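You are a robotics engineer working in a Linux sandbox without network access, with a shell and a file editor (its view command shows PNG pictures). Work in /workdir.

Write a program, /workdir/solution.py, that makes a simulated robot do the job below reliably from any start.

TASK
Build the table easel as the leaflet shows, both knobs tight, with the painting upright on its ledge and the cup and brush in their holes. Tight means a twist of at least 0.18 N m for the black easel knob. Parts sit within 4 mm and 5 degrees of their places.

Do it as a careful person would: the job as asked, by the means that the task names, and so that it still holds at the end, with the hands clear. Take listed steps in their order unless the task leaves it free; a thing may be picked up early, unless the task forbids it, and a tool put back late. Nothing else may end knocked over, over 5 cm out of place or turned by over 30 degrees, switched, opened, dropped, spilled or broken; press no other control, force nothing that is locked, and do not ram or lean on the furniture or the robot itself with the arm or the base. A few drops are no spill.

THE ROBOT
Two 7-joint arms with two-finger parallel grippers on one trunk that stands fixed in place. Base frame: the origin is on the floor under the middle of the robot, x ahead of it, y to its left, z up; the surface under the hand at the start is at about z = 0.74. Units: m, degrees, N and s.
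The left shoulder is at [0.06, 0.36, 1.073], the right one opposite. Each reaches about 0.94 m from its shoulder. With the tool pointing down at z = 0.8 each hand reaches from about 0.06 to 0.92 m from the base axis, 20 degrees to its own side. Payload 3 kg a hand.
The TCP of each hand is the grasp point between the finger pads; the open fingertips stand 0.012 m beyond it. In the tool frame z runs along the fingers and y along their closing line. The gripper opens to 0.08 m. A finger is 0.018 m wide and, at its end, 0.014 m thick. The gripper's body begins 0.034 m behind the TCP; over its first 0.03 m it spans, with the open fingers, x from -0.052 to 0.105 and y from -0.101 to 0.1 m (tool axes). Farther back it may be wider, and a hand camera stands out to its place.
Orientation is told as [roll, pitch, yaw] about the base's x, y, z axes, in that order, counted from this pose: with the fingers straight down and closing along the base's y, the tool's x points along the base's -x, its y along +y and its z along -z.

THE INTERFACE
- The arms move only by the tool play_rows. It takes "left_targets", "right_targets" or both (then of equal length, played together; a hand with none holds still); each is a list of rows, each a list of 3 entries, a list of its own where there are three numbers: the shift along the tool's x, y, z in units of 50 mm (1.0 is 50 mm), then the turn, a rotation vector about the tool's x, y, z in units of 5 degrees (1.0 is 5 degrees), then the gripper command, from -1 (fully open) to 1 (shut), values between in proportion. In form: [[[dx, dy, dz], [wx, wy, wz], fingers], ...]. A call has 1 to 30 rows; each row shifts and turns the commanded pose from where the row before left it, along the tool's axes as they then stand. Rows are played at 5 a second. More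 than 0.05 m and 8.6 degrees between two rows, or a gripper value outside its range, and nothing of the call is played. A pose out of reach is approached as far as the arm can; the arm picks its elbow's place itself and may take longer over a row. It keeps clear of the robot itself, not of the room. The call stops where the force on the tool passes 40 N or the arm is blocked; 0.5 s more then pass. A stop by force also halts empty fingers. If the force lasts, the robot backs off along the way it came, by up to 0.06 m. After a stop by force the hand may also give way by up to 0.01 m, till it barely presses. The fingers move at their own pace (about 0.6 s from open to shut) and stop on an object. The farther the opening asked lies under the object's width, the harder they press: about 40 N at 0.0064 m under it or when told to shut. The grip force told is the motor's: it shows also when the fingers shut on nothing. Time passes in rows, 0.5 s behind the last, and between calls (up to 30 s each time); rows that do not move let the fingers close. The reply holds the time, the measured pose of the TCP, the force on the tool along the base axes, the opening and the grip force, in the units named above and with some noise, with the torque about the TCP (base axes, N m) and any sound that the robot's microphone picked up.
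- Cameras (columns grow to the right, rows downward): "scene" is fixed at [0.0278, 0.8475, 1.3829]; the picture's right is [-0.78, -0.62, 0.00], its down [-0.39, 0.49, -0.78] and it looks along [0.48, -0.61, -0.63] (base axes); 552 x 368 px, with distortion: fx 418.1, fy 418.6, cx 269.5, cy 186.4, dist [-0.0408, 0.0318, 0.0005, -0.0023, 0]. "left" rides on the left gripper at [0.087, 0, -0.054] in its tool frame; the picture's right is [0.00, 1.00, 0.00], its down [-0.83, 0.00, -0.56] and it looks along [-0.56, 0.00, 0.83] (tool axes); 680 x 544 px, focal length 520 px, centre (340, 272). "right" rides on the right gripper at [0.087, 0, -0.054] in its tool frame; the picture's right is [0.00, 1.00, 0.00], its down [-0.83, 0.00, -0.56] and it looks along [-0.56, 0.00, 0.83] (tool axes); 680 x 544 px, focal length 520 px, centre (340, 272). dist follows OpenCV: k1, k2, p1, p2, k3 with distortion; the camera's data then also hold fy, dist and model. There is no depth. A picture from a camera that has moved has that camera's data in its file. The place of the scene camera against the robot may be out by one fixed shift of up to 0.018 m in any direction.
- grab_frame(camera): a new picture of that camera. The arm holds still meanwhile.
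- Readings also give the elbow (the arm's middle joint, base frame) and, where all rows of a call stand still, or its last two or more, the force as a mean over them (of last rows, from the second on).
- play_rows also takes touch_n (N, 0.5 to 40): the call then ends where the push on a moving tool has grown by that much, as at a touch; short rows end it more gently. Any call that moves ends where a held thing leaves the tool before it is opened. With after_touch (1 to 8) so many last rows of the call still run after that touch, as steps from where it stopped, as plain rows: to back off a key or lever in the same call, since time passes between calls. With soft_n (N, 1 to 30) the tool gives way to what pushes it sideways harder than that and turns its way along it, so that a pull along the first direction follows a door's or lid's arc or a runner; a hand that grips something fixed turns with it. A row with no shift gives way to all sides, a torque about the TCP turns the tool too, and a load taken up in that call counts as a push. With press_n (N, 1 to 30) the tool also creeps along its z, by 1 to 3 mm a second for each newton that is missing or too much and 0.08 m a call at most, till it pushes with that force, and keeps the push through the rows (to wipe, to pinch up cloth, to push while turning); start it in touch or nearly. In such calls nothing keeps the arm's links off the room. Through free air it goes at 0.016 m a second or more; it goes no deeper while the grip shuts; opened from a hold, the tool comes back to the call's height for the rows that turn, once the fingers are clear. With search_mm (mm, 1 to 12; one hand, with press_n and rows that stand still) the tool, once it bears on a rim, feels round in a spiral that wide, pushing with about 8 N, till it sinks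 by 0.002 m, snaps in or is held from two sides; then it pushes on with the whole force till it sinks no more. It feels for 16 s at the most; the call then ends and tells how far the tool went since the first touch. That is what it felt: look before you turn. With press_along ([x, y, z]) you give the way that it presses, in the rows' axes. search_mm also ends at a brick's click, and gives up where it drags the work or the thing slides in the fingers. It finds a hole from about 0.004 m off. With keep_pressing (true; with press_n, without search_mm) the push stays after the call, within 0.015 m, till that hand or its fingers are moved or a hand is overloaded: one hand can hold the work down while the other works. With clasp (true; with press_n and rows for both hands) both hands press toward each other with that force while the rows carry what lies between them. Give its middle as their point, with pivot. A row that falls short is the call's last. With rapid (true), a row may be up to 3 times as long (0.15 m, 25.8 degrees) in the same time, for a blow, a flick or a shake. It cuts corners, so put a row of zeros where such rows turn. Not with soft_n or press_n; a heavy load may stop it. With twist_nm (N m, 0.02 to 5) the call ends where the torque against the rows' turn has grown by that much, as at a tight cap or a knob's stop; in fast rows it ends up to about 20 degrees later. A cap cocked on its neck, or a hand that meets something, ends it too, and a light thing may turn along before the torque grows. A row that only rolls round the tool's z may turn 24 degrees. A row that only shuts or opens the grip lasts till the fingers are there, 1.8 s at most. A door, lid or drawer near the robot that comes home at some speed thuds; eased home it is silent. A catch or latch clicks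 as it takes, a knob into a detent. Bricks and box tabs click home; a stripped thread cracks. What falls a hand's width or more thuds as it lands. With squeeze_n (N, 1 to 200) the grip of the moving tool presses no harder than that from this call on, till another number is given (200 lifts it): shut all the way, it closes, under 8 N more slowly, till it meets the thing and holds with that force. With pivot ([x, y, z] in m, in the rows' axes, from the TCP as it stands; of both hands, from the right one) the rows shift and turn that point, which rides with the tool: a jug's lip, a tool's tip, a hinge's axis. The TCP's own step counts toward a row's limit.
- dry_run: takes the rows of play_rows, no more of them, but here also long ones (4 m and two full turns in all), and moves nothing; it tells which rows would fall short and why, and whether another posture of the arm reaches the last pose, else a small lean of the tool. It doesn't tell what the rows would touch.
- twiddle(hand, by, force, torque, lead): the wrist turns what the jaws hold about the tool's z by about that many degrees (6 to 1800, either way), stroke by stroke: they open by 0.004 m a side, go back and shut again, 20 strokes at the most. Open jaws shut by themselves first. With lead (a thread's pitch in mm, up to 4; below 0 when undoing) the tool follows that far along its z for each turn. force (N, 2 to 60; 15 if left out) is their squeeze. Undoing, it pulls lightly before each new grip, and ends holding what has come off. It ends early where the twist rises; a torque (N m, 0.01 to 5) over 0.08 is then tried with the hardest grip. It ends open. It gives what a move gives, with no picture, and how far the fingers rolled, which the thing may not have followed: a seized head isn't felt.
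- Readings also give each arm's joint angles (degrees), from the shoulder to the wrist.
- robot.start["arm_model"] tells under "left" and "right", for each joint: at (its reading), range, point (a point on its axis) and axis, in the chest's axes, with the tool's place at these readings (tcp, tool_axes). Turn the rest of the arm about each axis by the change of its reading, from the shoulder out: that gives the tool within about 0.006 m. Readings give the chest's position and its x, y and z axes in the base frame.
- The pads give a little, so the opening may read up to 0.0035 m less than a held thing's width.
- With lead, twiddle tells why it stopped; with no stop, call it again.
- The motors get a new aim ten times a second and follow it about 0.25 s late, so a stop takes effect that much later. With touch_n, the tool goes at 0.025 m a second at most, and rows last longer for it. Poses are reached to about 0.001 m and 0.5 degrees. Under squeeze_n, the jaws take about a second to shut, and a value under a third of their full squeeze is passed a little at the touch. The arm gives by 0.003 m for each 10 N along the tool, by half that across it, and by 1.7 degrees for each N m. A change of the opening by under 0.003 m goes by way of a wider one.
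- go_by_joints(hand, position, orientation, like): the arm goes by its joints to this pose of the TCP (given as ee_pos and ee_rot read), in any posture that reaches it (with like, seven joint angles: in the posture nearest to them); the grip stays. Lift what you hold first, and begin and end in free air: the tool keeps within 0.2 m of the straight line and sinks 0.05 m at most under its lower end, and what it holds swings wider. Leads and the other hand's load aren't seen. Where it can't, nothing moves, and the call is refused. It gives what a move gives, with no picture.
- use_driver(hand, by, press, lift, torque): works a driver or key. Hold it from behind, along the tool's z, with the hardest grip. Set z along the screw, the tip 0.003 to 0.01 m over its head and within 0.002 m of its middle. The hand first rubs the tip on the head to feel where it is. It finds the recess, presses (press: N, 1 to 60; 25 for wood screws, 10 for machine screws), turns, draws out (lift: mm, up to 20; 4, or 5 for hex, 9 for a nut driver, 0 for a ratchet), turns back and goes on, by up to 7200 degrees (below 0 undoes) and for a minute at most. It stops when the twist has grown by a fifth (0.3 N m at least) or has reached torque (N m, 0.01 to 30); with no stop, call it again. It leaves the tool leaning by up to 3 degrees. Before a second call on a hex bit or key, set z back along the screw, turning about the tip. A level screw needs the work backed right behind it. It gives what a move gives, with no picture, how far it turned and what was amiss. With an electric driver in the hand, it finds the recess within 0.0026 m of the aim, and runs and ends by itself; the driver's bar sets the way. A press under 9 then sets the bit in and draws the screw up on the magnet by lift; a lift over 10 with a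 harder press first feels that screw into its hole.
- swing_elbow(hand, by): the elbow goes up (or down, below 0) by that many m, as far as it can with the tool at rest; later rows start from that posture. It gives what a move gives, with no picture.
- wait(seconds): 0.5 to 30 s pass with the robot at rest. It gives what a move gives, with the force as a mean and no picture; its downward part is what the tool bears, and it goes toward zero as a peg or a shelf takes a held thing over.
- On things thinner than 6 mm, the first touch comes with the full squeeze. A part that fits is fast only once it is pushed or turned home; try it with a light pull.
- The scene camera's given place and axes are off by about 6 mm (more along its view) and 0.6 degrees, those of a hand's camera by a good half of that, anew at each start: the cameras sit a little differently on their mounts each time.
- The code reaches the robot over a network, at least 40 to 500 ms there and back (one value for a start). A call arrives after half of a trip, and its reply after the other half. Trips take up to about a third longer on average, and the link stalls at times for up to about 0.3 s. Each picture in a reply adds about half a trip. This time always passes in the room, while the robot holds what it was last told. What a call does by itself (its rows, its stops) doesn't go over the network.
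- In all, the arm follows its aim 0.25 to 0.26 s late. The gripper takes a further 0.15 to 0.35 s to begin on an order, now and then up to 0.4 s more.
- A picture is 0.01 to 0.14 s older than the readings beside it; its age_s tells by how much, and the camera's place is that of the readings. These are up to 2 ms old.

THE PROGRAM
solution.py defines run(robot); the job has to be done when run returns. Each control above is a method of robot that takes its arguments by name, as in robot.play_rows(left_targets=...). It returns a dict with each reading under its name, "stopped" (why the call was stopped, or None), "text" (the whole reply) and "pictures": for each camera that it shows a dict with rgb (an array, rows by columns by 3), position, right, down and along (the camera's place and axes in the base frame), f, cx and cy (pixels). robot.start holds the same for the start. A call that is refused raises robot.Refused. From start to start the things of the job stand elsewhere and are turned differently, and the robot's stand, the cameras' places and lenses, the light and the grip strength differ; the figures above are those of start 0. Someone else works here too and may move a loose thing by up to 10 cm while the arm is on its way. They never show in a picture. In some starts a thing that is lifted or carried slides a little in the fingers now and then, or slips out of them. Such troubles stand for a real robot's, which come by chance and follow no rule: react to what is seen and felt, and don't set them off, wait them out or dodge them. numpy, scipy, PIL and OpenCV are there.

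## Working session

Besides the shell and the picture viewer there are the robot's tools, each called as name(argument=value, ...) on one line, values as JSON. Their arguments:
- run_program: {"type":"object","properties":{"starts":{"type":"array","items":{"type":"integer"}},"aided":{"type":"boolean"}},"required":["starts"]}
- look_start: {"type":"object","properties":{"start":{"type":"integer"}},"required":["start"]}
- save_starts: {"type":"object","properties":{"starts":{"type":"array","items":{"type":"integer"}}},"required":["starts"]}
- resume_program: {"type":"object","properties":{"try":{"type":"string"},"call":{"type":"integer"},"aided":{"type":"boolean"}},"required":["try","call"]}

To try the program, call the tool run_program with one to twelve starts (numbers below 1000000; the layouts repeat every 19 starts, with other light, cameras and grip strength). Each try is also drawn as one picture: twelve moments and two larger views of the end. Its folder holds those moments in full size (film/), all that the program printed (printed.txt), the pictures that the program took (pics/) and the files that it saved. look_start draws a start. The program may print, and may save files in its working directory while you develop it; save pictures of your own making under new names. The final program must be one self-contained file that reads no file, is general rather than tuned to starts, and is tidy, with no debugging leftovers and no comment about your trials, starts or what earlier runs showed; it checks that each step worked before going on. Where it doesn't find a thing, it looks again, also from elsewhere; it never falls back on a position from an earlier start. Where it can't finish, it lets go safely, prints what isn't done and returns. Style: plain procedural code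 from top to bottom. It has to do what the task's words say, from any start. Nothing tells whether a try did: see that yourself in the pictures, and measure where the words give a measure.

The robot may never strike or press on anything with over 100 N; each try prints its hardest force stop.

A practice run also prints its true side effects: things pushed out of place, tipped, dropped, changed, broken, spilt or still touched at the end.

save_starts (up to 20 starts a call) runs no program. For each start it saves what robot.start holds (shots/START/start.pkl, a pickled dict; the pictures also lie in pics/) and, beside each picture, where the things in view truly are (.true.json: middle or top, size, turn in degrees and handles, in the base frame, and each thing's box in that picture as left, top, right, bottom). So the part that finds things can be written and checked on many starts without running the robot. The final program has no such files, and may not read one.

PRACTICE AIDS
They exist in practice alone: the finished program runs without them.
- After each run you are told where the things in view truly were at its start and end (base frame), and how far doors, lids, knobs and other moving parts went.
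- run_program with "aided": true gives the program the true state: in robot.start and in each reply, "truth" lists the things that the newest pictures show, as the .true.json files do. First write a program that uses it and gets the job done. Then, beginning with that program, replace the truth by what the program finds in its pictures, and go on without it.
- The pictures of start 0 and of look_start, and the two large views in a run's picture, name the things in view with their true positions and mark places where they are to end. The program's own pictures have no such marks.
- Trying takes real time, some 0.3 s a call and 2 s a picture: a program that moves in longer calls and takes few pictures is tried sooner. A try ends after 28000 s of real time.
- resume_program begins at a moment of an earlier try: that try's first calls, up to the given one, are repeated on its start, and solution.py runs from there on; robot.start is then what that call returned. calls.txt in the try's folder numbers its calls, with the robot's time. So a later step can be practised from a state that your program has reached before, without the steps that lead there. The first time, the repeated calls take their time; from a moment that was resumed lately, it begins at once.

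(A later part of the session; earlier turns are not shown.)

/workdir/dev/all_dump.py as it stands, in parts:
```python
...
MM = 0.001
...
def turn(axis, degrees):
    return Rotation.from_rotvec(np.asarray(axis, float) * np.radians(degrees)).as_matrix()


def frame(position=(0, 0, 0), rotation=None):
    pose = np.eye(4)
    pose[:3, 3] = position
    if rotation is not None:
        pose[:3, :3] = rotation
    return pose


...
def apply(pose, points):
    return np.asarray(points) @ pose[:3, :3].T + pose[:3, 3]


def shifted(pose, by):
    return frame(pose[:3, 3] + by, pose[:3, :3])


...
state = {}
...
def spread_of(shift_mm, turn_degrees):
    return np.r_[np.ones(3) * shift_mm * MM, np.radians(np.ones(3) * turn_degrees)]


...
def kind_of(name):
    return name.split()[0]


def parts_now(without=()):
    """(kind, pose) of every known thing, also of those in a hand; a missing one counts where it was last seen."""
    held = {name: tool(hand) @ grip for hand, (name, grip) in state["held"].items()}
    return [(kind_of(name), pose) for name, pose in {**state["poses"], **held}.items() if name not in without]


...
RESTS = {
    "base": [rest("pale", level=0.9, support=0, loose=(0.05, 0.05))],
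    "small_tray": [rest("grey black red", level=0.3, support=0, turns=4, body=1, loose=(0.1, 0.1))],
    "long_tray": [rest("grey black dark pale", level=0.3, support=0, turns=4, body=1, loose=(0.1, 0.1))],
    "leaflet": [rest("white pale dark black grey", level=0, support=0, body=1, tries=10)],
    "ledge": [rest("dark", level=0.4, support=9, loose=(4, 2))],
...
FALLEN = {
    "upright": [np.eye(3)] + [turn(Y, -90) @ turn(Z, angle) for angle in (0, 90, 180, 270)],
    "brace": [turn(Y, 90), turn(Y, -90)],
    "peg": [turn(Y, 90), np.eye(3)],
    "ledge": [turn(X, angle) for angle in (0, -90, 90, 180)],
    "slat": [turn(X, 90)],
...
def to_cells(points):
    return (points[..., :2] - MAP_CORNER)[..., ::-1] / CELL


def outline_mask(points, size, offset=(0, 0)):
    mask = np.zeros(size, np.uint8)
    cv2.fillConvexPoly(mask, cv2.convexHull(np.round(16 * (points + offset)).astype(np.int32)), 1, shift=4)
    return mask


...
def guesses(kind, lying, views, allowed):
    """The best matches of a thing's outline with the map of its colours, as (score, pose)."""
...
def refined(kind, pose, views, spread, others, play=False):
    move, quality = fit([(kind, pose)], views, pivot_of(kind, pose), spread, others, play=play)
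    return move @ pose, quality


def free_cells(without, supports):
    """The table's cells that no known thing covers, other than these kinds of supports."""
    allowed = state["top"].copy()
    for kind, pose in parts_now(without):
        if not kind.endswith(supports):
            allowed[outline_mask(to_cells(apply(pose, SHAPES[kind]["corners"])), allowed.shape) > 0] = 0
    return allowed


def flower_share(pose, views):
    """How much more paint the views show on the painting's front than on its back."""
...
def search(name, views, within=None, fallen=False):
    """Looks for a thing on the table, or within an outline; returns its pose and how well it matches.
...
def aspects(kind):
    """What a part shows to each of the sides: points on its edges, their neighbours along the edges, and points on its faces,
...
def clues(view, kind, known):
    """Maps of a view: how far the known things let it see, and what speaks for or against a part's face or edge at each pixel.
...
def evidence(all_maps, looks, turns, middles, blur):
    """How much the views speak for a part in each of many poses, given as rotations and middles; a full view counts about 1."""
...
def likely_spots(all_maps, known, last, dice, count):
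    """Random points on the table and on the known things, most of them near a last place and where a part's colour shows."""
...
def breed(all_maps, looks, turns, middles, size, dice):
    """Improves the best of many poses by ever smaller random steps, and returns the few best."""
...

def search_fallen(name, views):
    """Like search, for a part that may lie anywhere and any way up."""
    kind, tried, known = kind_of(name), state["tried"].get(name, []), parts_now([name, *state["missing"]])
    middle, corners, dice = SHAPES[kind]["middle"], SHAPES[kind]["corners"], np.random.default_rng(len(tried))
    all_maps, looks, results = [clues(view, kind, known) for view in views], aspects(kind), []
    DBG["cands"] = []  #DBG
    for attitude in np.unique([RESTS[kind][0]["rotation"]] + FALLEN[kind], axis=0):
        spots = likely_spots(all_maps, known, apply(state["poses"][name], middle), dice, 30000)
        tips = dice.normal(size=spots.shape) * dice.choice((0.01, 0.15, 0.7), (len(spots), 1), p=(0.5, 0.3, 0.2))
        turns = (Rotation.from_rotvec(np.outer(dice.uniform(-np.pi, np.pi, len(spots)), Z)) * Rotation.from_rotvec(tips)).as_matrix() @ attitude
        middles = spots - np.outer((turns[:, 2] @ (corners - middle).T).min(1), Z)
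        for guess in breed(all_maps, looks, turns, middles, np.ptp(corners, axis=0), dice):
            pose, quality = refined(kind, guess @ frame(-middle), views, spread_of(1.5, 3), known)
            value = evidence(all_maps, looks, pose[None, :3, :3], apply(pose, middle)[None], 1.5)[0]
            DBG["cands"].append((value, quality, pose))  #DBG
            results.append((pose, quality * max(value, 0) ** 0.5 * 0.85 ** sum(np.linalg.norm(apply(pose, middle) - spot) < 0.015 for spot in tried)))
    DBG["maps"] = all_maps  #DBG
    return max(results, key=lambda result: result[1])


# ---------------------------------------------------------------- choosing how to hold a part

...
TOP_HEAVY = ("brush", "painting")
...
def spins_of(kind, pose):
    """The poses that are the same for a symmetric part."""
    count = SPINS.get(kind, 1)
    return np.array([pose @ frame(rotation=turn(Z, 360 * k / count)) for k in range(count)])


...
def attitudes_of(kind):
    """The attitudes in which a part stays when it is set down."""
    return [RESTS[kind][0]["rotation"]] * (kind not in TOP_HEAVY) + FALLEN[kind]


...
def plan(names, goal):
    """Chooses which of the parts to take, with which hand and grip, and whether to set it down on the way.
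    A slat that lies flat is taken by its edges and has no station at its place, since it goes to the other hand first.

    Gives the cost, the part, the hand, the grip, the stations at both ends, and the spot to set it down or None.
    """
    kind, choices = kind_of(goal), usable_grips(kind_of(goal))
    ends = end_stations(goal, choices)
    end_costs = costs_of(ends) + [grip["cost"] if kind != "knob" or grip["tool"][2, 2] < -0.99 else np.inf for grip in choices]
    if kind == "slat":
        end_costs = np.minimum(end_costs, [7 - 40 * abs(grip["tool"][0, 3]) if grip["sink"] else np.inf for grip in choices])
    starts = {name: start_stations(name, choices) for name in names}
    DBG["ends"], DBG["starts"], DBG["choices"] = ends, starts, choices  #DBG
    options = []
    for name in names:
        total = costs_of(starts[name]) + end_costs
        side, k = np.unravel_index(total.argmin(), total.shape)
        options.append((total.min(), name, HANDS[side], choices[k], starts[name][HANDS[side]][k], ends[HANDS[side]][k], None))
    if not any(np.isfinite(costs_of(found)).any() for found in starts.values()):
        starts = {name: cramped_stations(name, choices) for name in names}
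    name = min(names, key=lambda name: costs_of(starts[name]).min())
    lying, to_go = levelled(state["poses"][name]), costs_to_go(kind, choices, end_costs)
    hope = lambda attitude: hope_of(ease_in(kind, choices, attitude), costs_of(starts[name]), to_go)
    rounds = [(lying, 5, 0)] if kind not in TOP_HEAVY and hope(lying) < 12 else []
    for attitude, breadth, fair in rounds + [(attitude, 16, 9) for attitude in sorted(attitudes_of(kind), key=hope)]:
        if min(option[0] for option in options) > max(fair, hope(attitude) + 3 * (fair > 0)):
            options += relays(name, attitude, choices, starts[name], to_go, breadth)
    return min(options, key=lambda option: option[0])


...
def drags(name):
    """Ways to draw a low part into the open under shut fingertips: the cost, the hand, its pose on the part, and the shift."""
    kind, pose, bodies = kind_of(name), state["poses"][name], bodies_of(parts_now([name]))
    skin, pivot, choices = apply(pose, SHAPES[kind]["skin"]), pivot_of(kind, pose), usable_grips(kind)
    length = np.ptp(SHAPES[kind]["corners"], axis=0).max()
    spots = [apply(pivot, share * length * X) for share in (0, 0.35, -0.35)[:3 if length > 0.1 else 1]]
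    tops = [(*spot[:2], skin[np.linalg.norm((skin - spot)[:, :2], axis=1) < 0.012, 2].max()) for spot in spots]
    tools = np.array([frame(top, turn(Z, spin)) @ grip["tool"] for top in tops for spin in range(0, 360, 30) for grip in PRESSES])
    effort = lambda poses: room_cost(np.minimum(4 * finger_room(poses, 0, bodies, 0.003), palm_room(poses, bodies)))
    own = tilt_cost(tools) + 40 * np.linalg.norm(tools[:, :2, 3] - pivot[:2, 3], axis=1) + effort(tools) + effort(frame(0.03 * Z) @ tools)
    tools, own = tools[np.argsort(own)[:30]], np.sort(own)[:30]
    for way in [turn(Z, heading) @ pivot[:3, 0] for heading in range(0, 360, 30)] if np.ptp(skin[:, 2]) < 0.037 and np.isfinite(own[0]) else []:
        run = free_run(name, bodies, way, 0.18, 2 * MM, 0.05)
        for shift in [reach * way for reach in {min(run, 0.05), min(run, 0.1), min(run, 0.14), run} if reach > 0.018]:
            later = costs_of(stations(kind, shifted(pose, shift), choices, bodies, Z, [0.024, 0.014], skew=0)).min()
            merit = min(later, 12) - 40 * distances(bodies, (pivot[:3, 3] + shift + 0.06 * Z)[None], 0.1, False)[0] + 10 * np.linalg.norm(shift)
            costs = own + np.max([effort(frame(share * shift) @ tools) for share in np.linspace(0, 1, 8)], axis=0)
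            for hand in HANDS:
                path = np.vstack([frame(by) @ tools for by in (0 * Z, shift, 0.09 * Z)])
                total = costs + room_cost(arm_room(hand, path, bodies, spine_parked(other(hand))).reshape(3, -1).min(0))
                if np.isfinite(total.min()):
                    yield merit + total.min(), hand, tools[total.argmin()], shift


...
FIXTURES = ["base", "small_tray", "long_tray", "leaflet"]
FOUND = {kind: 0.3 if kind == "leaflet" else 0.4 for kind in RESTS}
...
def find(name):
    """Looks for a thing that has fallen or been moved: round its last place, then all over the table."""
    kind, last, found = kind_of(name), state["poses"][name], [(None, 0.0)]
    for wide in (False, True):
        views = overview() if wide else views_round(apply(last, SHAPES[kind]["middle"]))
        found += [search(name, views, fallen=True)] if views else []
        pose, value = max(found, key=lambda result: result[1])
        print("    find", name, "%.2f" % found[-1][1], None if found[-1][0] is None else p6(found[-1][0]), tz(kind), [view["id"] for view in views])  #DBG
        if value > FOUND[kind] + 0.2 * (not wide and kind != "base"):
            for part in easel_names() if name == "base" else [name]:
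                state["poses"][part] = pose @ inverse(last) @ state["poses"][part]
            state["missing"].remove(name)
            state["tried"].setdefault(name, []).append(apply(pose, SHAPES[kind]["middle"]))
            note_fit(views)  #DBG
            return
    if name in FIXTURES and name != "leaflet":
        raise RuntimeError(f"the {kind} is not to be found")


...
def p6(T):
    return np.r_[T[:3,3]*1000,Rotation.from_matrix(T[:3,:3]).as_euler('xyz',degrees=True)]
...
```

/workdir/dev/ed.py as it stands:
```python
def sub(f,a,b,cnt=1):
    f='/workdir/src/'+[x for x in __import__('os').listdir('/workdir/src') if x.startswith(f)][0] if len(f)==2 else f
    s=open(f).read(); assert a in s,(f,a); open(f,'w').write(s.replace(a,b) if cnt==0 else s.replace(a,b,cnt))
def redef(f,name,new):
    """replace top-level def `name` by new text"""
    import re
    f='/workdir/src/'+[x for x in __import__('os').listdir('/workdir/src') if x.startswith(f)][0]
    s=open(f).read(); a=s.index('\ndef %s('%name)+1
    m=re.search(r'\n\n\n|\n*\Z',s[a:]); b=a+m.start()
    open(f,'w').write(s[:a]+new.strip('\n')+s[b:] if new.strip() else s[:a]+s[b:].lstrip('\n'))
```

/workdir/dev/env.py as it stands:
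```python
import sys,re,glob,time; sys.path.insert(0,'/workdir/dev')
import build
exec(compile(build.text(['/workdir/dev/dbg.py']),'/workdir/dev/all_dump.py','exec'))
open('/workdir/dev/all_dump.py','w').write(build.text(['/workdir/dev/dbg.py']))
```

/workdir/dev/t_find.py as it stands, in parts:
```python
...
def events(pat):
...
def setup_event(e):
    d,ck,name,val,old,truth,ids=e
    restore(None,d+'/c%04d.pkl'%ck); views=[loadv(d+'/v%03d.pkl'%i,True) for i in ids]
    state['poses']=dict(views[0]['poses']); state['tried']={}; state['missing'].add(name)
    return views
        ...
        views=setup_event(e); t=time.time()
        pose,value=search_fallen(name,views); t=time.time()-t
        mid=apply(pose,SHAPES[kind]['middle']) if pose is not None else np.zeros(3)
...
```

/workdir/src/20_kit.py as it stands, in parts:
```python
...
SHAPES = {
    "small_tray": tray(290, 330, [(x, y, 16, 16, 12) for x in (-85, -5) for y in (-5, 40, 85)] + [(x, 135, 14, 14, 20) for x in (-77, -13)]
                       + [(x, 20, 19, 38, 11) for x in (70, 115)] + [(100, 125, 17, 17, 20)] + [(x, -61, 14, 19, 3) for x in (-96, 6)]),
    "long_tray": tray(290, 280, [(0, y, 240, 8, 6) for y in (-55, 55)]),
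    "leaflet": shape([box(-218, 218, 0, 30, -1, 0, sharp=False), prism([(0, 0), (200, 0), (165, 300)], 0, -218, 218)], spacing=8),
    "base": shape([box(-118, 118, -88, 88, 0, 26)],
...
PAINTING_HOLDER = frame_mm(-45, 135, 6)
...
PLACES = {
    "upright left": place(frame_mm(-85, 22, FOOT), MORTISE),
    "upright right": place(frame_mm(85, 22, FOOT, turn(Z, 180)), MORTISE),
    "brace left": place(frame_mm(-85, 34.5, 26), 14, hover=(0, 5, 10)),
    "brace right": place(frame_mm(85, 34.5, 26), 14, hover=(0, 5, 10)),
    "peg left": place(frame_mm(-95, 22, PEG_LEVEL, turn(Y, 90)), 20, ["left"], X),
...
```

```bash
cd /workdir/dev; python3 - <<'EOF'
from ed import *
redef('50','search','''def search(name, views, within=None):
    """Looks for a thing that lies about as usual, on the table or within an outline; returns its pose and how well it matches."""
    kind = kind_of(name)
    without = [name, *state["missing"]] + [part for part in state["poses"] if name == "base" and part in PLACES]
    others = [part for part in parts_now(without) if "tray" not in part[0]]
    allowed = free_cells(without, RESTS[kind][0]["support"] > 0)
    if within is not None:
        allowed &= outline_mask(to_cells(within), allowed.shape)
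    results = [(None, 0.0)]
    holder = [(0.5, state["poses"]["small_tray"] @ PAINTING_HOLDER @ frame(rotation=turn(Z, angle))) for angle in (0, 180) if kind == "painting"]
    for lying in RESTS[kind] if allowed.any() else []:
        spread = spread_of([3, 3, 4 if lying["support"] else 0.5], [*lying["loose"], 2.5])
        for score, pose in guesses(kind, lying, views, allowed) + holder:
            if score > 0.1 and (kind != "painting" or flower_share(pose, views) >= 0):
                pose, quality = refined(kind, pose, views, spread, others)
                results.append((pose, quality * score ** 0.5 * credit(name, pose)))
    return max(results, key=lambda result: result[1])
''')
redef('50','free_cells','''def free_cells(without, on_trays):
    """The table's cells that no known thing covers, other than the trays if it may be on them."""
    allowed = state["top"].copy()
    for kind, pose in parts_now(without):
        if not (on_trays and "tray" in kind):
            allowed[outline_mask(to_cells(apply(pose, SHAPES[kind]["corners"])), allowed.shape) > 0] = 0
    return allowed


def credit(name, pose):
    """A match counts for less where the thing was already sought in vain."""
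    middle = apply(pose, SHAPES[kind_of(name)]["middle"])
    return 0.85 ** sum(np.linalg.norm(middle - spot) < 0.015 for spot in state["tried"].get(name, []))
''')
redef('55','search_fallen','''def search_fallen(name, views):
    """Like search, for a part that may lie anywhere and any way up."""
    kind, known, dice = kind_of(name), parts_now([name, *state["missing"]]), np.random.default_rng(len(state["tried"].get(name, [])))
    middle, corners = SHAPES[kind]["middle"], SHAPES[kind]["corners"]
    all_maps, looks, results = [clues(view, kind, known) for view in views], aspects(kind), []
    DBG["cands"] = []  #DBG
    for attitude in np.unique([RESTS[kind][0]["rotation"]] + FALLEN[kind], axis=0):
        spots = likely_spots(all_maps, known, apply(state["poses"][name], middle), dice, 30000)
        tips = dice.normal(size=spots.shape) * dice.choice((0.01, 0.15, 0.7), (len(spots), 1), p=(0.5, 0.3, 0.2))
        turns = (Rotation.from_rotvec(np.outer(dice.uniform(-np.pi, np.pi, len(spots)), Z)) * Rotation.from_rotvec(tips)).as_matrix() @ attitude
        middles = spots - np.outer((turns[:, 2] @ (corners - middle).T).min(1), Z)
        for guess in breed(all_maps, looks, turns, middles, np.ptp(corners, axis=0), dice):
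            pose, quality = refined(kind, guess @ frame(-middle), views, spread_of(1.5, 3), known)
            value = evidence(all_maps, looks, pose[None, :3, :3], apply(pose, middle)[None], 1.5)[0]
            DBG["cands"].append((value, quality, pose))  #DBG
            results.append((pose, quality * max(value, 0) ** 0.5 * credit(name, pose)))
    pose, value = max(results, key=lambda result: result[1])
    if kind in ("slat", "rail", "painting") and pose[2, 2] < 0:
        pose = pose @ frame(2 * middle, turn(X, 180))
    return pose @ frame(rotation=turn(Z, 180 * (kind == "painting" and flower_share(pose, views) < 0))), value
''')
sub('70','''        found += [search(name, views, fallen=True)] if views else []''','''        found += [(search if name in FIXTURES else search_fallen)(name, views)] if views else []''')
sub('70','''        if value > FOUND[kind] + 0.2 * (not wide and kind != "base"):''','''        if value > FOUND[kind] + (0.1 if wide else 0.4) * (name not in FIXTURES):''')
sub('50','''    "brace": [turn(Y, 90), turn(Y, -90)],''','''    "brace": [turn(Y, 90), turn(Y, -90)],''')
sub('60','''    rounds = [(lying, 5, 0)] if kind not in TOP_HEAVY and hope(lying) < 12 else []''','''    steady = any((spins_of(kind, frame(rotation=attitude))[:, 2, :3] @ lying[2]).max() > 0.99 for attitude in attitudes_of(kind))
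    rounds = [(lying, 5, 0)] if steady and hope(lying) < 12 else []''')
sub('60','''    length = np.ptp(SHAPES[kind]["corners"], axis=0).max()
    spots = [apply(pivot, share * length * X) for share in (0, 0.35, -0.35)[:3 if length > 0.1 else 1]]
    tops = [(*spot[:2], skin[np.linalg.norm((skin - spot)[:, :2], axis=1) < 0.012, 2].max()) for spot in spots]
''','''    if np.ptp(skin[:, 2]) > 0.037 and kind in ("slat", "painting") or kind == "cup" and pose[2, 2] > 0.7:
        return
    length = np.ptp(skin @ pivot[:3, 0])
    spots = [apply(pivot, share * length * X) for share in (0, 0.35, -0.35)[:3 if length > 0.1 else 1]]
    tops = [(*spot[:2], skin[np.linalg.norm((skin - spot)[:, :2], axis=1) < 0.012, 2].max(initial=spot[2])) for spot in spots]
''')
sub('60',''' if np.ptp(skin[:, 2]) < 0.037 and np.isfinite(own[0]) else []:''',''' if np.isfinite(own[0]) else []:''')
sub('60','''"""Ways to draw a low part into the open under shut fingertips: the cost, the hand, its pose on the part, and the shift."""''','''"""Ways to draw a part into the open under shut fingertips: the cost, the hand, its pose on the part, and the shift.
    Left out are what must not topple and the open cup, in which the fingers would stick."""''')
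EOF
cat > t_ng.py <<'EOF'
from t_find import *
E=events('04[68]_start*')
G={'brace':'brace right','slat':'slat high','rail':'rail placed','knob':'knob right','peg':'peg right','cup':'cup placed','brush':'brush placed'}
for k in map(int,sys.argv[1:]):
    e=E[k]; views=setup_event(e); name=e[2]
    state['poses'][name],value=search_fallen(name,views); state['missing'].discard(name); state['margin']=3*MM
    goal=G[kind_of(name)]
    for i in range(3):
        t=time.time(); r=plan([name],goal)
        print(k,e[0][-11:],name,'%.2f'%value,p6(state['poses'][name]).round(),'plan %.1f'%r[0],r[2],p6(r[3]['tool']).round(),'relay' if r[6] is not None else '','%.0fs'%(time.time()-t),flush=True)
        if np.isfinite(r[0]): break
        d=min(drags(name),key=lambda d:d[0],default=None)
        if d is None: print('   no drag'); break
        print('   drag %.1f'%d[0],d[1],p6(d[2]).round(),(d[3]/MM).round(),'%.0fs'%(time.time()-t)); state['poses'][name]=shifted(state['poses'][name],d[3])
EOF
export OMP_NUM_THREADS=1 OPENBLAS_NUM_THREADS=1; (python3 t_ng.py 0 8 14 16 23 34 40 > o1.txt 2>&1) & python3 t_ng.py 54 63 67 80 83 93 109 > o2.txt 2>&1; wait; cat o1.txt o2.txt
```

```text
0 046_start52 brace 1 1.52 [654. 154. 773. -98. -89. 148.] plan inf left [  0.  14.  24. 180.  62.  90.]  1s
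   drag -0.9 left [631. 161. 792. 180. -45.  90.] [-33. -38.   0.] 6s
0 046_start52 brace 1 1.52 [621. 116. 773. -98. -89. 148.] plan 16.0 left [ 11.  22.   5. 180.  45.   0.] relay 1s
8 046_start57 slat 2 1.11 [533. 109. 749.  82.  -5. -34.] plan 10.5 right [-65.  10.  20.  90.   0.   0.] relay 6s
14 046_start58 rail 1.52 [552. 294. 740.  -2.   0. 179.] plan inf left [-20.   0.  15. 180.  15. 180.]  1s
   drag 1.8 left [552. 294. 767. 180.  25.  60.] [180.  -4.   0.] 3s
14 046_start58 rail 1.52 [732. 290. 740.  -2.   0. 179.] plan 5.7 left [ 20.   0.  15. 180. -15. 180.] relay 1s
16 048_start38 slat 1 1.13 [574. 121. 768. -90.   0. -88.] plan 5.4 left [-40.  10.  20.  90.   0.   0.]  1s
23 048_start38 brace 2 1.26 [ 583.  119.  777.   71.  -89. -159.] plan 8.6 left [ 11.  22.   5. 180. -60. 180.] relay 1s
34 048_start40 slat 2 1.04 [ 449.   98.  765.    0.    0. -162.] plan 0.0 right [-15.   0.  33. 180.   0. 180.]  2s
40 048_start40 brace 2 1.20 [377.  59. 771.  48. -77. -76.] plan 8.4 right [ 11.  22.   5. 180.  45.   0.] relay 1s
54 048_start43 slat 1 1.48 [ 484. -101.  749.  -71.    0.  -90.] plan inf left [-15.   0.  33. 180.  32. 180.]  2s
   drag 9.7 left [ 503. -101.  773.  180.    0.   60.] [ 10. -17.   0.] 2s
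54 048_start43 slat 1 1.48 [ 494. -119.  749.  -71.    0.  -90.] plan inf left [-15.   0.  33. 180.  32. 180.]  1s
   drag 9.8 left [ 513. -119.  773.  180.    0.   60.] [-10.  17.   0.] 2s
54 048_start43 slat 1 1.48 [ 484. -101.  749.  -71.    0.  -90.] plan inf left [-15.   0.  33. 180.  32. 180.]  2s
   drag 9.7 left [ 503. -101.  773.  180.    0.   60.] [ 10. -17.   0.] 2s
63 048_start46 brace 2 1.16 [ 620. -155.  779. -143.   -1. -117.] plan inf left [  0.  14.  24. 180.  62.  90.]  0s
   drag 10.4 left [ 608. -149.  801.  180.   25.  180.] [ -9. -18.   0.] 1s
63 048_start46 brace 2 1.16 [ 611. -173.  779. -143.   -1. -117.] plan inf left [  0.  14.  24. 180.  62.  90.]  0s
   drag 10.6 left [ 599. -167.  798. -180.    0.  150.] [-18.   9.   0.] 1s
63 048_start46 brace 2 1.16 [ 593. -164.  779. -143.   -1. -117.] plan inf left [  0.  14.  24. 180.  62.  90.]  0s
   drag 11.1 left [ 581. -158.  801.  180.   25.  180.] [35.  2.  0.] 1s
67 048_start46 brace 2 1.00 [ 449.  156.  799. -142.   -0.   63.] plan inf left [  0.  14.  24. 180.  62.  90.]  0s
   drag 9.6 right [460. 151. 817. 180.   0. 180.] [-45. -89.   0.] 3s
67 048_start46 brace 2 1.00 [ 404.   67.  799. -142.   -0.   63.] plan inf left [  0.  14.  24. 180.  62.  90.]  0s
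   drag 9.1 right [414.  62. 817. 180.   0. 180.] [-11.  17.   0.] 1s
67 048_start46 brace 2 1.00 [ 393.   84.  799. -142.   -0.   63.] plan inf left [  0.  14.  24. 180.  62.  90.]  0s
   drag 9.3 right [403.  79. 817. 180.   0. 180.] [ 45. -23.   0.] 1s
80 048_start49 brace 1 1.38 [ 507.  -34.  746. -113.   88.  125.] plan 18.7 right [ -8.  22.   5. 180. -90.   0.] relay 3s
83 048_start49 brush 1.28 [ 613. -232.  751.   90.   16. -178.] plan inf left [  0.   0. 124. 180.  12. 180.]  1s
   no drag
93 048_start52 brace 2 1.40 [ 598. -206.  751.  -20.  -88.    1.] plan 19.6 left [  8.  10.  10. -90.   0.  90.] relay 4s
109 048_start52 cup 1.36 [ 517. -136.  765.   88.    5.   73.] plan 10.3 left [  5.   0.   5.   0. -55.   0.] relay 2s
```

```bash
cd /workdir; ls; ls dev; wc -l src/*.py; cat dev/x_hook.py; cat dev/x_a.py; cat dev/x_q.py; cat dev/x_d.py; cat dev/build.py
```

```text
__pycache__
dev
pics
runs
shots
solution.py
src
src_c10
src_c6
src_c7
src_c8
src_c9
start0
__pycache__
a.png
a1.png
all_dump.py
b.png
brief.sh
build.py
c.png
cal0.pkl
d.png
dbg.py
dims.py
e1.py
e2.py
e3.py
e4.py
e5.py
e6.py
e7.py
ed.py
env.py
ev.py
found0.pkl
found1.pkl
found10.pkl
found11.pkl
found12.pkl
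found13.pkl
found14.pkl
found15.pkl
found16.pkl
found17.pkl
found18.pkl
found2.pkl
found3.pkl
found4.pkl
found5.pkl
found6.pkl
found7.pkl
found8.pkl
found9.pkl
kn.py
l0.png
l1.png
l2.png
lay.py
lib0.py
m0.png
m12.png
m18.png
m6.png
mont.py
o1.txt
o2.txt
p1.txt
p2.txt
r.sh
show.sh
t1.py
t_a.py
t_arm.py
t_b.py
t_bias.py
t_cal.py
t_cal2.py
t_col.py
t_d2.py
t_d3.py
t_depth.py
t_dim.py
t_elb.py
t_elb2.py
t_err.py
t_f2.py
t_f3.py
t_fall.py
t_find.py
t_held.py
t_hist.py
t_home.py
t_ik.py
t_k.py
t_l.py
t_la.py
t_lay.py
t_lev.py
t_map.py
t_ml.py
t_ng.py
t_p2.py
t_par.py
t_peg.py
t_plan.py
t_pp.py
t_q.py
t_r29.py
t_s.py
t_slip.py
t_sv.py
t_v.py
t_w.py
t_w2.py
t_way.py
t_x.py
t_z2.py
tab.py
tile.py
tj.py
truth.txt
tv.py
tz.py
x_a.py
x_b.py
x_d.py
x_h.py
x_hook.py
x_k.py
x_q.py
x_r.py
x_res.py
x_s.py
x_survey.py
x_t.py
x_u.py
x_v.py
   164 src/10_geometry.py
    87 src/15_hand.py
    76 src/20_kit.py
   213 src/30_fit.py
    66 src/32_colour.py
   112 src/35_room.py
   255 src/40_motion.py
   147 src/50_find.py
   141 src/55_fallen.py
   443 src/60_plan.py
   249 src/70_see.py
   474 src/80_work.py
   190 src/90_run.py
  2617 total
real_play=play
RNG=np.random.default_rng(int(time.time()*1000)%100000)
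def play(hand,poses,**options):
    if hand in state['held'] and DBG.get('drop')==kind_of(state['held'][hand][0]) and not options and 3<len(poses)<=30 and gap(poses[0],poses[-1])[0]>0.1 and state['grip'][hand]==1:
        DBG['drop']=None
        k=int(RNG.integers(1,len(poses)-1)); part=poses[:k+3]; rows=rows_to(hand,part)
        for row in rows[k-1:]: row[2]=float(max(-1,1-(opening(hand)+0.016)/0.04))
        print('FORCED DROP',state['held'][hand][0],p6(poses[k])[:3].round(),k,len(poses))
        state['grip'][hand]=rows[-1][2]
        r=call('play_rows',**{hand+'_targets':rows}); state['aim'][hand]=tool(hand) if r['stopped'] else part[-1]
        call('wait',seconds=0.5)
        set_grip(hand,0)
    return real_play(hand,poses,**options)
def steps(goals):
    for goal in goals:
        if not take_step(goal): print('GAVE UP',goal); return
quiet()
DROPPED=set()
class Done(Exception): pass
def drill_fit(hand,goal,station):
    if goal not in DROPPED:
        DROPPED.add(goal); DBG['drop']=kind_of(goal); DBG['drag']=RNG.random()<0.5; DBG['only']=state['held'][hand][0]
        travel(hand,shifted(station[1],0.05*Z)); park(hand)
    print('RECOVERED',goal); DBG['drop']=None; DBG['only']=None; DBG['drag']=False; set_aside(hand); park(hand); raise Done()

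fit_part=fit_knob=drill_fit
real_take=take
def take(names,planner):
    if DBG.get('only') and planner is not plan_aside:
        names=[DBG['only']]
        if names[0] in state['missing']: raise RuntimeError('none is to be found')
    if DBG.get('drag'):
        DBG['drag']=False; look_at('left' if state['poses'][names[0]][1,3]>0.1 else 'right',names[0]); draw_out(names[0]); raise RuntimeError('forced drag')
    return real_take(names,planner)
def run(robot):
    start_up(robot); survey(); checkpoint('survey')
    for goal in ['slat high','brace left','knob left','peg left','brush placed','cup placed']:
        try:
            DBG['only']=None; DBG['drag']=False
            if not take_step(goal): dev_skip(goal,[])
        except Done: pass
        except RuntimeError as e: print('Stopped',e); return
import sys,glob,re
def text(extra=None,final=False):
    s=''.join(open(f).read() for f in sorted(glob.glob('/workdir/src/*.py')))
    if final: s=''.join(l for l in s.splitlines(True) if '#DBG' not in l).replace('  #FINAL','')
    else: s=re.sub(r'while (.*):  #FINAL','while False:',s)
    if extra: s+='\n\n'+''.join(open(e).read()+'\n' for e in extra)
    return s
if __name__=='__main__':
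    a=sys.argv[1:]
    if a==['final']: open('/workdir/solution.py','w').write(text(final=True))
    else: open('/workdir/solution.py','w').write(text(['/workdir/dev/dbg.py']+a))
```

```bash
cd /workdir; cat src/90_run.py; cat dev/dbg.py
```

```text
# ---------------------------------------------------------------- the job

KIT = FIXTURES + ["ledge", "rail", "upright 1", "upright 2", "slat 1", "slat 2", "slat 3", "painting",
                  "brace 1", "brace 2", "peg 1", "peg 2", "brush", "cup", "knob 1", "knob 2"]


def calibrate(views):
    """Fits the cameras' mounts, and the base, to pictures of the base."""
    for _ in range(2):
        base = state["poses"]["base"]
        base = state["poses"]["base"] = frame((*base[:2, 3], state["table"]), turn(Z, yaw_of(base[:3, 0])))
        move, _ = fit([("base", base)], views, pivot_of("base", base), spread_of([3, 3, 0.01], [0.01, 0.01, 1]),
                         parts_now(["base"]), calibrate=True, search=False)
        state["poses"]["base"] = move @ base
    print("    mounts", *[p6(state["mount"][hand]) for hand in HANDS], p6(state["poses"]["base"]))  #DBG


def survey():
    for hand in HANDS:
        nudge(hand, Z * (1.2 - tool(hand)[2, 3]), 0.045)
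    views = overview()
    state["top"] = table_top(views)
    for name in KIT:
        boxed = kind_of(name) in ("slat", "painting", "brace", "peg", "brush")
        pose, value = search(name, views, apply(state["poses"]["small_tray"], SHAPES["small_tray"]["corners"]) if boxed else None)
        state["poses"][name] = frame((0.55, 0.1, 0)) if pose is None else pose
        print("   ", name, "%.2f" % value, p6(state["poses"][name])) if value < 0.5 else 0  #DBG
        if value < FOUND[kind_of(name)]:
            state["missing"].add(name)
            if name in FIXTURES:
                find(name)
        if name == "base":
            calibrate(views)
    for view in views:
        del view["shares"]
    for hand in HANDS[::-1]:
        park(other(hand))
        spots = viewpoints(hand, apply(state["poses"]["base"], SHAPES["base"]["middle"]), (0.3,), (15, 45))
        seen = [view["tool"] for view in views if view["hand"] == hand]
        while spots and len(seen) < 8:
            _, spot = spots.pop(np.argmax([min(gap(spot, pose)[1] for pose in seen) - 25 * cost for cost, spot in spots]))
            if go(hand, spot):
                seen.append(spot)
                views.append(look(hand))
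    calibrate(views)
    for name in KIT[1:]:
        kind = kind_of(name)
        state["poses"][name], _ = refined(kind, state["poses"][name], views, spread_of(2, [*RESTS[kind][0]["loose"], 1.5]), parts_now([name]))
    print(*["%s %s" % (name, p6(pose)) for name, pose in state["poses"].items()], sep="\n", file=open("survey.txt", "w"))  #DBG


def take(names, planner):
    """Looks closely at the part that a planner chooses and picks it up; returns the hand, its next station and the spot to set it down."""
    _, name, hand, *_ = planner(names)
    park(other(hand))
    look_at(hand, name)
    cost, name, hand, grip, start, end, spot = planner([name])
    if not np.isfinite(cost):
        draw_out(name)
        raise RuntimeError(f"no grip suits the {kind_of(name)}")
    print("  plan %.1f" % cost, name, hand, p6(grip["tool"]), "relay" if spot is not None else "", "drop %.0f" % (end[3] / MM))  #DBG
    park(other(hand))
    pick(hand, name, grip, start)
    return hand, end, spot


def clear_away(name):
    if np.isfinite(plan_aside([name])[0]):
        hand, station, spot = take([name], plan_aside)
        put_down(hand, spot, station)


def make_room():
    """Slides the base where things stand too close to work behind it, and lays aside the parts that the easel would shut in."""
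    for _ in range(3):
        push = best_push()
        if push is None:
            break
        print("  push", push[0], push[2] / MM, push[3])  #DBG
        for name in push[3]:
            clear_away(name)
        push_base(*push[:3])
    for name in ["ledge", "rail"] + small_things():
        if name not in state["missing"] and crowded(name):
            clear_away(name)


def fetch(goal):
    """Takes up a part for a place, in a grip that suits the place; returns the hand and its station there."""
    kind = kind_of(goal)
    for _ in range(5):
        for hand, (name, _) in list(state["held"].items()):
            if kind_of(name) == kind == "slat" and opening(hand) > 0.02:
                hand_over(hand, goal)
                hand = other(hand)
            station = end_stations(goal, [grip_now(hand)])[hand][0]
            if kind_of(name) == kind and np.isfinite(station[0]):
                return hand, station
            set_aside(hand)
        names = [name for name in state["poses"] if kind_of(name) == kind and name not in PLACES and name not in state["missing"]]
        if not names:
            raise RuntimeError(f"no {kind} is to be found")
        hand, station, spot = take(names, lambda some: plan(some, goal))
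        if spot is not None:
            put_down(hand, spot, station)
            checkpoint("relay " + goal)  #DBG
        elif np.isfinite(station[0]):
            return hand, station
    raise RuntimeError(f"no grip takes the {kind} to its place")


def back_off():
    """After a mishap: opens the empty hands a little and takes both out of the way."""
    for hand in set(HANDS) - set(state["held"]):
        set_grip(hand, min(0.08, opening(hand) + 0.01))
    for hand in sorted(HANDS, key=lambda hand: hand in state["held"]) * 2:
        if gap(parked(hand), state["aim"][hand])[0] > 0.01 and not go(hand, parked(hand)):
            nudge(hand, 0.04 * Z, 0.004, touch_n=8)
    for hand in HANDS:
        park(hand)


def try_step(goal, afresh):
    """Puts one part in its place, or checks it if it is there already. Afresh means with a new grip and a new look at the easel."""
    kind = kind_of(goal)
    for hand in list(state["held"]) if afresh or goal == "base" else ():
        set_aside(hand)
    for name in sorted(state["missing"]):
        if kind_of(name) in ("base", kind) or goal == "base":
            find(name)
    if afresh:
        look_over_easel()
    if goal == "base" or afresh and kind in ("upright", "brace", "peg") and "ledge placed" not in state["poses"]:
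        make_room()
    if goal not in state["poses"]:
        state["worker"], station = fetch(goal)
        (fit_knob if kind == "knob" else fit_part)(state["worker"], goal, station)
    elif goal == "base" or kind == "peg" and press_peg(goal):
        return
    check_seat(state["worker"], goal)
    if kind == "knob" and goal not in state["tight"]:
        tighten_again(state["worker"], goal)


def take_step(goal):
    """Does one step, and starts over after a mishap; tells whether it is done."""
    troubles = []
    for attempt in range(9):
        state["margin"] = max(1, 4 - attempt) * MM
        try:
            state["placing"] = None
            try_step(goal, len(troubles) > 1 and troubles[-1] == troubles[-2] and "slipped" not in troubles[-1])
            checkpoint("done " + goal)  #DBG
            state["placing"] = None
            return True
        except (RuntimeError, state["robot"].Refused) as trouble:
            print(f"{goal}: {trouble}")
            checkpoint("trouble")  #DBG
            state["placing"] = None
            troubles.append(str(trouble))
            if troubles[-4:] == [str(trouble)] * 4 or troubles[-2:] == [str(trouble)] * 2 and "to be found" in str(trouble): return False  #DBG
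            if "not go in" not in str(trouble) and "not catch" not in str(trouble):
                back_off()
    return False


def run(robot):
    start_up(robot)
    steps = ["base"]
    for goal in PLACES:
        steps += [goal] + ["peg left", "peg right"] * (kind_of(goal) in ("knob", "cup"))
    steps.append("painting placed")
    try:
        survey()
        checkpoint("survey")  #DBG
        steps[1:3] = sorted(steps[1:3], key=lambda goal: -(state["poses"]["base"] @ PLACES[goal]["pose"])[:2, 3] @ (1, 0.5))
        skipped = []  #DBG
        while steps and (take_step(steps[0]) or kind_of(steps[0]) in ("brace", "slat", "knob", "painting", "brush", "cup") and not dev_skip(steps[0], skipped)):  #DBG
            steps.pop(0)  #DBG
        steps = steps + skipped  #DBG
        while steps and take_step(steps[0]):  #FINAL
            steps.pop(0)
        for hand in list(state["held"]):
            set_aside(hand)
        back_off()
    except (RuntimeError, robot.Refused) as trouble:
        print("Stopped:", trouble)
    print("Not done: " + ", ".join(dict.fromkeys(steps)) if steps else "The easel is built.")
import pickle
import warnings; warnings.simplefilter("ignore")
np.set_printoptions(precision=2,suppress=True,linewidth=200)
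def load(f):
    r=pickle.load(open(f,'rb')); h=[k for k in r['pictures'] if k!='scene'][0]
    return view_from(r['pictures'][h],h,r.get('opening',0.08))
def use_start(i):
    import types
    d=pickle.load(open('/workdir/shots/%d/start.pkl'%(i%19),'rb'))
    start_up(types.SimpleNamespace(start=d))
    return d
def draw(view,parts,others=(),z=2,crop=False,pad=25,size=None,fingers=False):
    im=view['rgb'][...,::-1].astype(np.uint8)
    px=project(view,visible_edges(view,parts,others)[0])[0] if parts else np.zeros((0,2))
    x0=y0=0
    if crop and len(px):
        c=(px.min(0)+px.max(0))/2; s=int((px.max(0)-px.min(0)).max()+2*pad); s=min(s,680)
        x0,y0=int(c[0]-s/2),int(c[1]-s/2)
        im=cv2.warpAffine(im,np.float32([[1,0,-x0],[0,1,-y0]]),(s,s)); z=(size or 480)/s
    im=cv2.resize(im,None,fx=z,fy=z,interpolation=cv2.INTER_CUBIC)
    for p in px: cv2.circle(im,tuple(int(round(v*16)) for v in ((p-(x0,y0)+0.5)*z-0.5)),14,(255,255,0),-1,cv2.LINE_AA,4)
    if fingers:
        for pose,pieces,g in view['screens'][:2]+view['screens'][4:]:
            for pc in pieces:
                for a,b in pc['edges']:
                    q=(project(view,apply(pose,[a,b]))[0]-(x0,y0)+0.5)*z
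                    cv2.line(im,tuple(q[0].astype(int).tolist()),tuple(q[1].astype(int).tolist()),(255,0,255),1)
    if crop: im=cv2.resize(im,(size or 480,size or 480))
    return np.ascontiguousarray(im[::-1,::-1])
def sheet(ims,cols,out):
    ims=list(ims)
    while len(ims)%cols: ims.append(ims[0]*0)
    cv2.imwrite(out,np.vstack([np.hstack(ims[i:i+cols]) for i in range(0,len(ims),cols)]))
def p6(T):
    return np.r_[T[:3,3]*1000,Rotation.from_matrix(T[:3,:3]).as_euler('xyz',degrees=True)]
import ctypes,builtins
cv2.setNumThreads(1)
    for _f in ('scipy_openblas_set_num_threads64_','scipy_openblas_set_num_threads','openblas_set_num_threads'):
        try: getattr(ctypes.CDLL(_l),_f)(1)
        except Exception: pass
def quiet():
    def pr(*a,**k):
        if 'file' in k: return builtins.print(*a,**k)
        with open('dev.txt','a') as f: builtins.print(*a,**k,file=f)
        if a and str(a[0]).startswith(('Not done','The easel','Stopped','GAVE')): builtins.print(*a,**k)
    globals()['print']=pr
import time; DBG={'n':0,'v':0,'t0':time.time()}
def note_call(name,arguments,reply):
    DBG['n']+=1
    r=state['read']
    with open('log.txt','a') as f:
        a={k:(len(v) if k.endswith('targets') else v) for k,v in arguments.items()}
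        f.write('%d %s %s -> %s\n'%(DBG['n'],name,a,reply.get('stopped')))
        for h in HANDS:
            if h+'_targets' in arguments or arguments.get('hand')==h:
                f.write('    %s %s F%s T%s w%.1f g%.0f q%s\n'%(h,np.array(r[h+'_ee_pos'])*1000,r[h+'_ee_rot'],r[h+'_wrist_force'],r[h+'_wrist_torque'],r[h+'_grip_width']*1000,r[h+'_gripper_force'],r[h+'_joint angles']) if 0 else '    %s %s %s F%s T%s w%.1f g%.0f q%s\n'%(h,np.array(r[h+'_ee_pos'])*1000,r[h+'_ee_rot'],r[h+'_wrist_force'],r[h+'_wrist_torque'],r[h+'_grip_width']*1000,r[h+'_gripper_force'],r[h+'_joint angles']))
    with open('texts.txt','a') as f: f.write('## %d\n%s\n'%(DBG['n'],reply.get('text')))
def keep_view(view):
    DBG['v']+=1; view['id']=DBG['v']
    d={k:v for k,v in view.items() if k not in('rgb','light')}; d['rgb']=view['rgb'].astype(np.uint8); d['bracket']=state['bracket']; d['mount']=dict(state['mount']); d['call']=DBG['n']
    d['poses']=dict(state['poses']); d['held']=dict(state['held']); d['read']={k:v for k,v in state['read'].items() if k not in ('pictures','text','arm_model')}
    pickle.dump(d,open('v%03d.pkl'%DBG['v'],'wb'))
def loadv(f,mount=False):
    d=pickle.load(open(f,'rb')); d['light']=light_of(d['rgb']); state['bracket']=d['bracket']
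    if mount: state['mount']=dict(d['mount'])
    d.setdefault('size',(680,544)); d.setdefault('screens',[(d['tool']@p,FINGER,1.5*MM) for p in finger_poses(d['opening'])])
    return d
def truth_of(i):
    import json
    th={}
    for c in ['scene','left','right']:
        for t in json.load(open(f'/workdir/shots/{i%19}/pics/000_{c}.true.json'))['things']: th[(t['name'],tuple(t['centre']))]=t
    names={'easel base':'base','easel upright':'upright','easel brace':'brace','red ledge peg':'peg','easel ledge':'ledge','easel slat':'slat','easel top rail':'rail','flower painting':'painting','teal dipper':'cup','purple brush':'brush','black easel knob':'knob'}
    return [(names[t['name']],np.array(t['centre']),t['yaw'],t['tilt']) for t in th.values()]
def note_fit(views):
    for v in views:
        im=draw(v,parts_now(),z=1.5); cv2.imwrite('f%03d.jpg'%v['id'],im)
        pickle.dump({'given':v['given'],'poses':dict(state['poses']),'held':dict(state['held']),'parts':parts_now()},open('f%03d.pkl'%v['id'],'wb'))
def checkpoint(label,**extra):
    d={k:v for k,v in state.items() if k not in('robot',)}; d['read']={k:v for k,v in d['read'].items() if k!='pictures'}
    pickle.dump((d,DBG['n'],DBG['v'],extra),open('c%04d.pkl'%DBG['n'],'wb')); import time
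    print('== call %d %s t=%.0f cpu=%.0f real=%.0f rss=%d'%(DBG['n'],label,state['read']['clock'],time.process_time(),time.time()-DBG['t0'],__import__('resource').getrusage(0).ru_maxrss//1000))
def restore(robot,f):
    d,DBG['n'],DBG['v'],extra=pickle.load(open(f,'rb')); state.update(bite={h:d['read'][h+'_grip_width'] for h in HANDS},missing=set(),margin=4*MM,tried={},tight=set(),placing=None); state.update(d); state['robot']=robot; state['home']={hand: postures(hand, parked(hand)[None])[0][0] for hand in HANDS}
    return extra
def status(tag,hand):
    r=state['read']; rel=inverse(state['poses']['base'])
    print('   ',tag,p6(rel@tool(hand)@state['held'][hand][1]) if hand in state['held'] else '','F',rel[:3,:3]@r[hand+'_wrist_force'],'T',rel[:3,:3]@r[hand+'_wrist_torque'],'w%.1f'%(opening(hand)/MM),'STOP' if r.get('stopped') else '',*[l for l in r['text'].split('\n') if 'sound' in l or 'hear' in l or 'search' in l])
TN={'easel base':'base','easel upright':'upright','easel brace':'brace','red ledge peg':'peg','easel ledge':'ledge','easel slat':'slat','easel top rail':'rail','flower painting':'painting','teal dipper':'cup','purple brush':'brush','black easel knob':'knob'}
def true_state(goal):
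    tr=state['read'].get('truth')
    if not tr: return
    tr=tr['things'] if isinstance(tr,dict) else tr
    b=[t for t in tr if t['name']=='easel base']
    B=frame(np.array(b[0]['centre'])-0.013*Z,turn(Z,b[0]['yaw'])) if b else state['poses']['base']
    want=apply(PLACES[goal]['pose'],SHAPES[kind_of(goal)]['middle'])
    c=[(np.linalg.norm(apply(inverse(B),t['centre'])-want),k) for k,t in enumerate(tr) if TN.get(t['name'])==kind_of(goal)]
    if c: t=tr[min(c)[1]]; print('    TRUE',goal,(apply(inverse(B),t['centre'])-want)*1000,'yaw',wrap(t['yaw']-yaw_of(B[:3,0])),'tilt',t['tilt'],'base err',p6(inverse(B)@state['poses']['base'])[[0,1,5]])
def note_dry(hand,reply):
    DBG['n']+=1
    with open('log.txt','a') as f: f.write('%d dry %s %s\n'%(DBG['n'],hand,reply['text']))
    if 'short' in reply['text']: print('    DRY',DBG['n'],reply['text'][:170])
def tz(kind):
    tr=state['read'].get('truth') or []; tr=tr['things'] if isinstance(tr,dict) else tr
    return [(t['centre'],t['yaw'],t['tilt']) for t in tr if TN.get(t['name'])==kind]
def dev_skip(goal,skipped):
    print('GAVE UP',goal); skipped.append(goal); DBG['troubles']=[]
    for hand in list(state['held']): set_aside(hand)
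    back_off()
def load_error(hand,goal,tr):
    B=state['poses']['base']; out=[]
    for kind,p in [(kind_of(goal),load_pose(hand))]+[(kind_of(g),state['poses'][g]) for g in PLACES[goal]['on'] or ['base']]:
        m=apply(p,SHAPES[kind]['middle']); c=[(m-t['centre'])@B[:3,:3]*1000 for t in tr if TN.get(t['name'])==kind]
        e=min(c,key=np.linalg.norm) if c else np.full(3,np.nan); out.append(e if np.linalg.norm(e)<40 else np.full(3,np.nan))
    return out
def true_load(hand,goal):
    tr=state['read'].get('truth') or []; tr=tr['things'] if isinstance(tr,dict) else tr
    if tr: print('    ERR',goal,*[e.round(1) for e in load_error(hand,goal,tr)])
```

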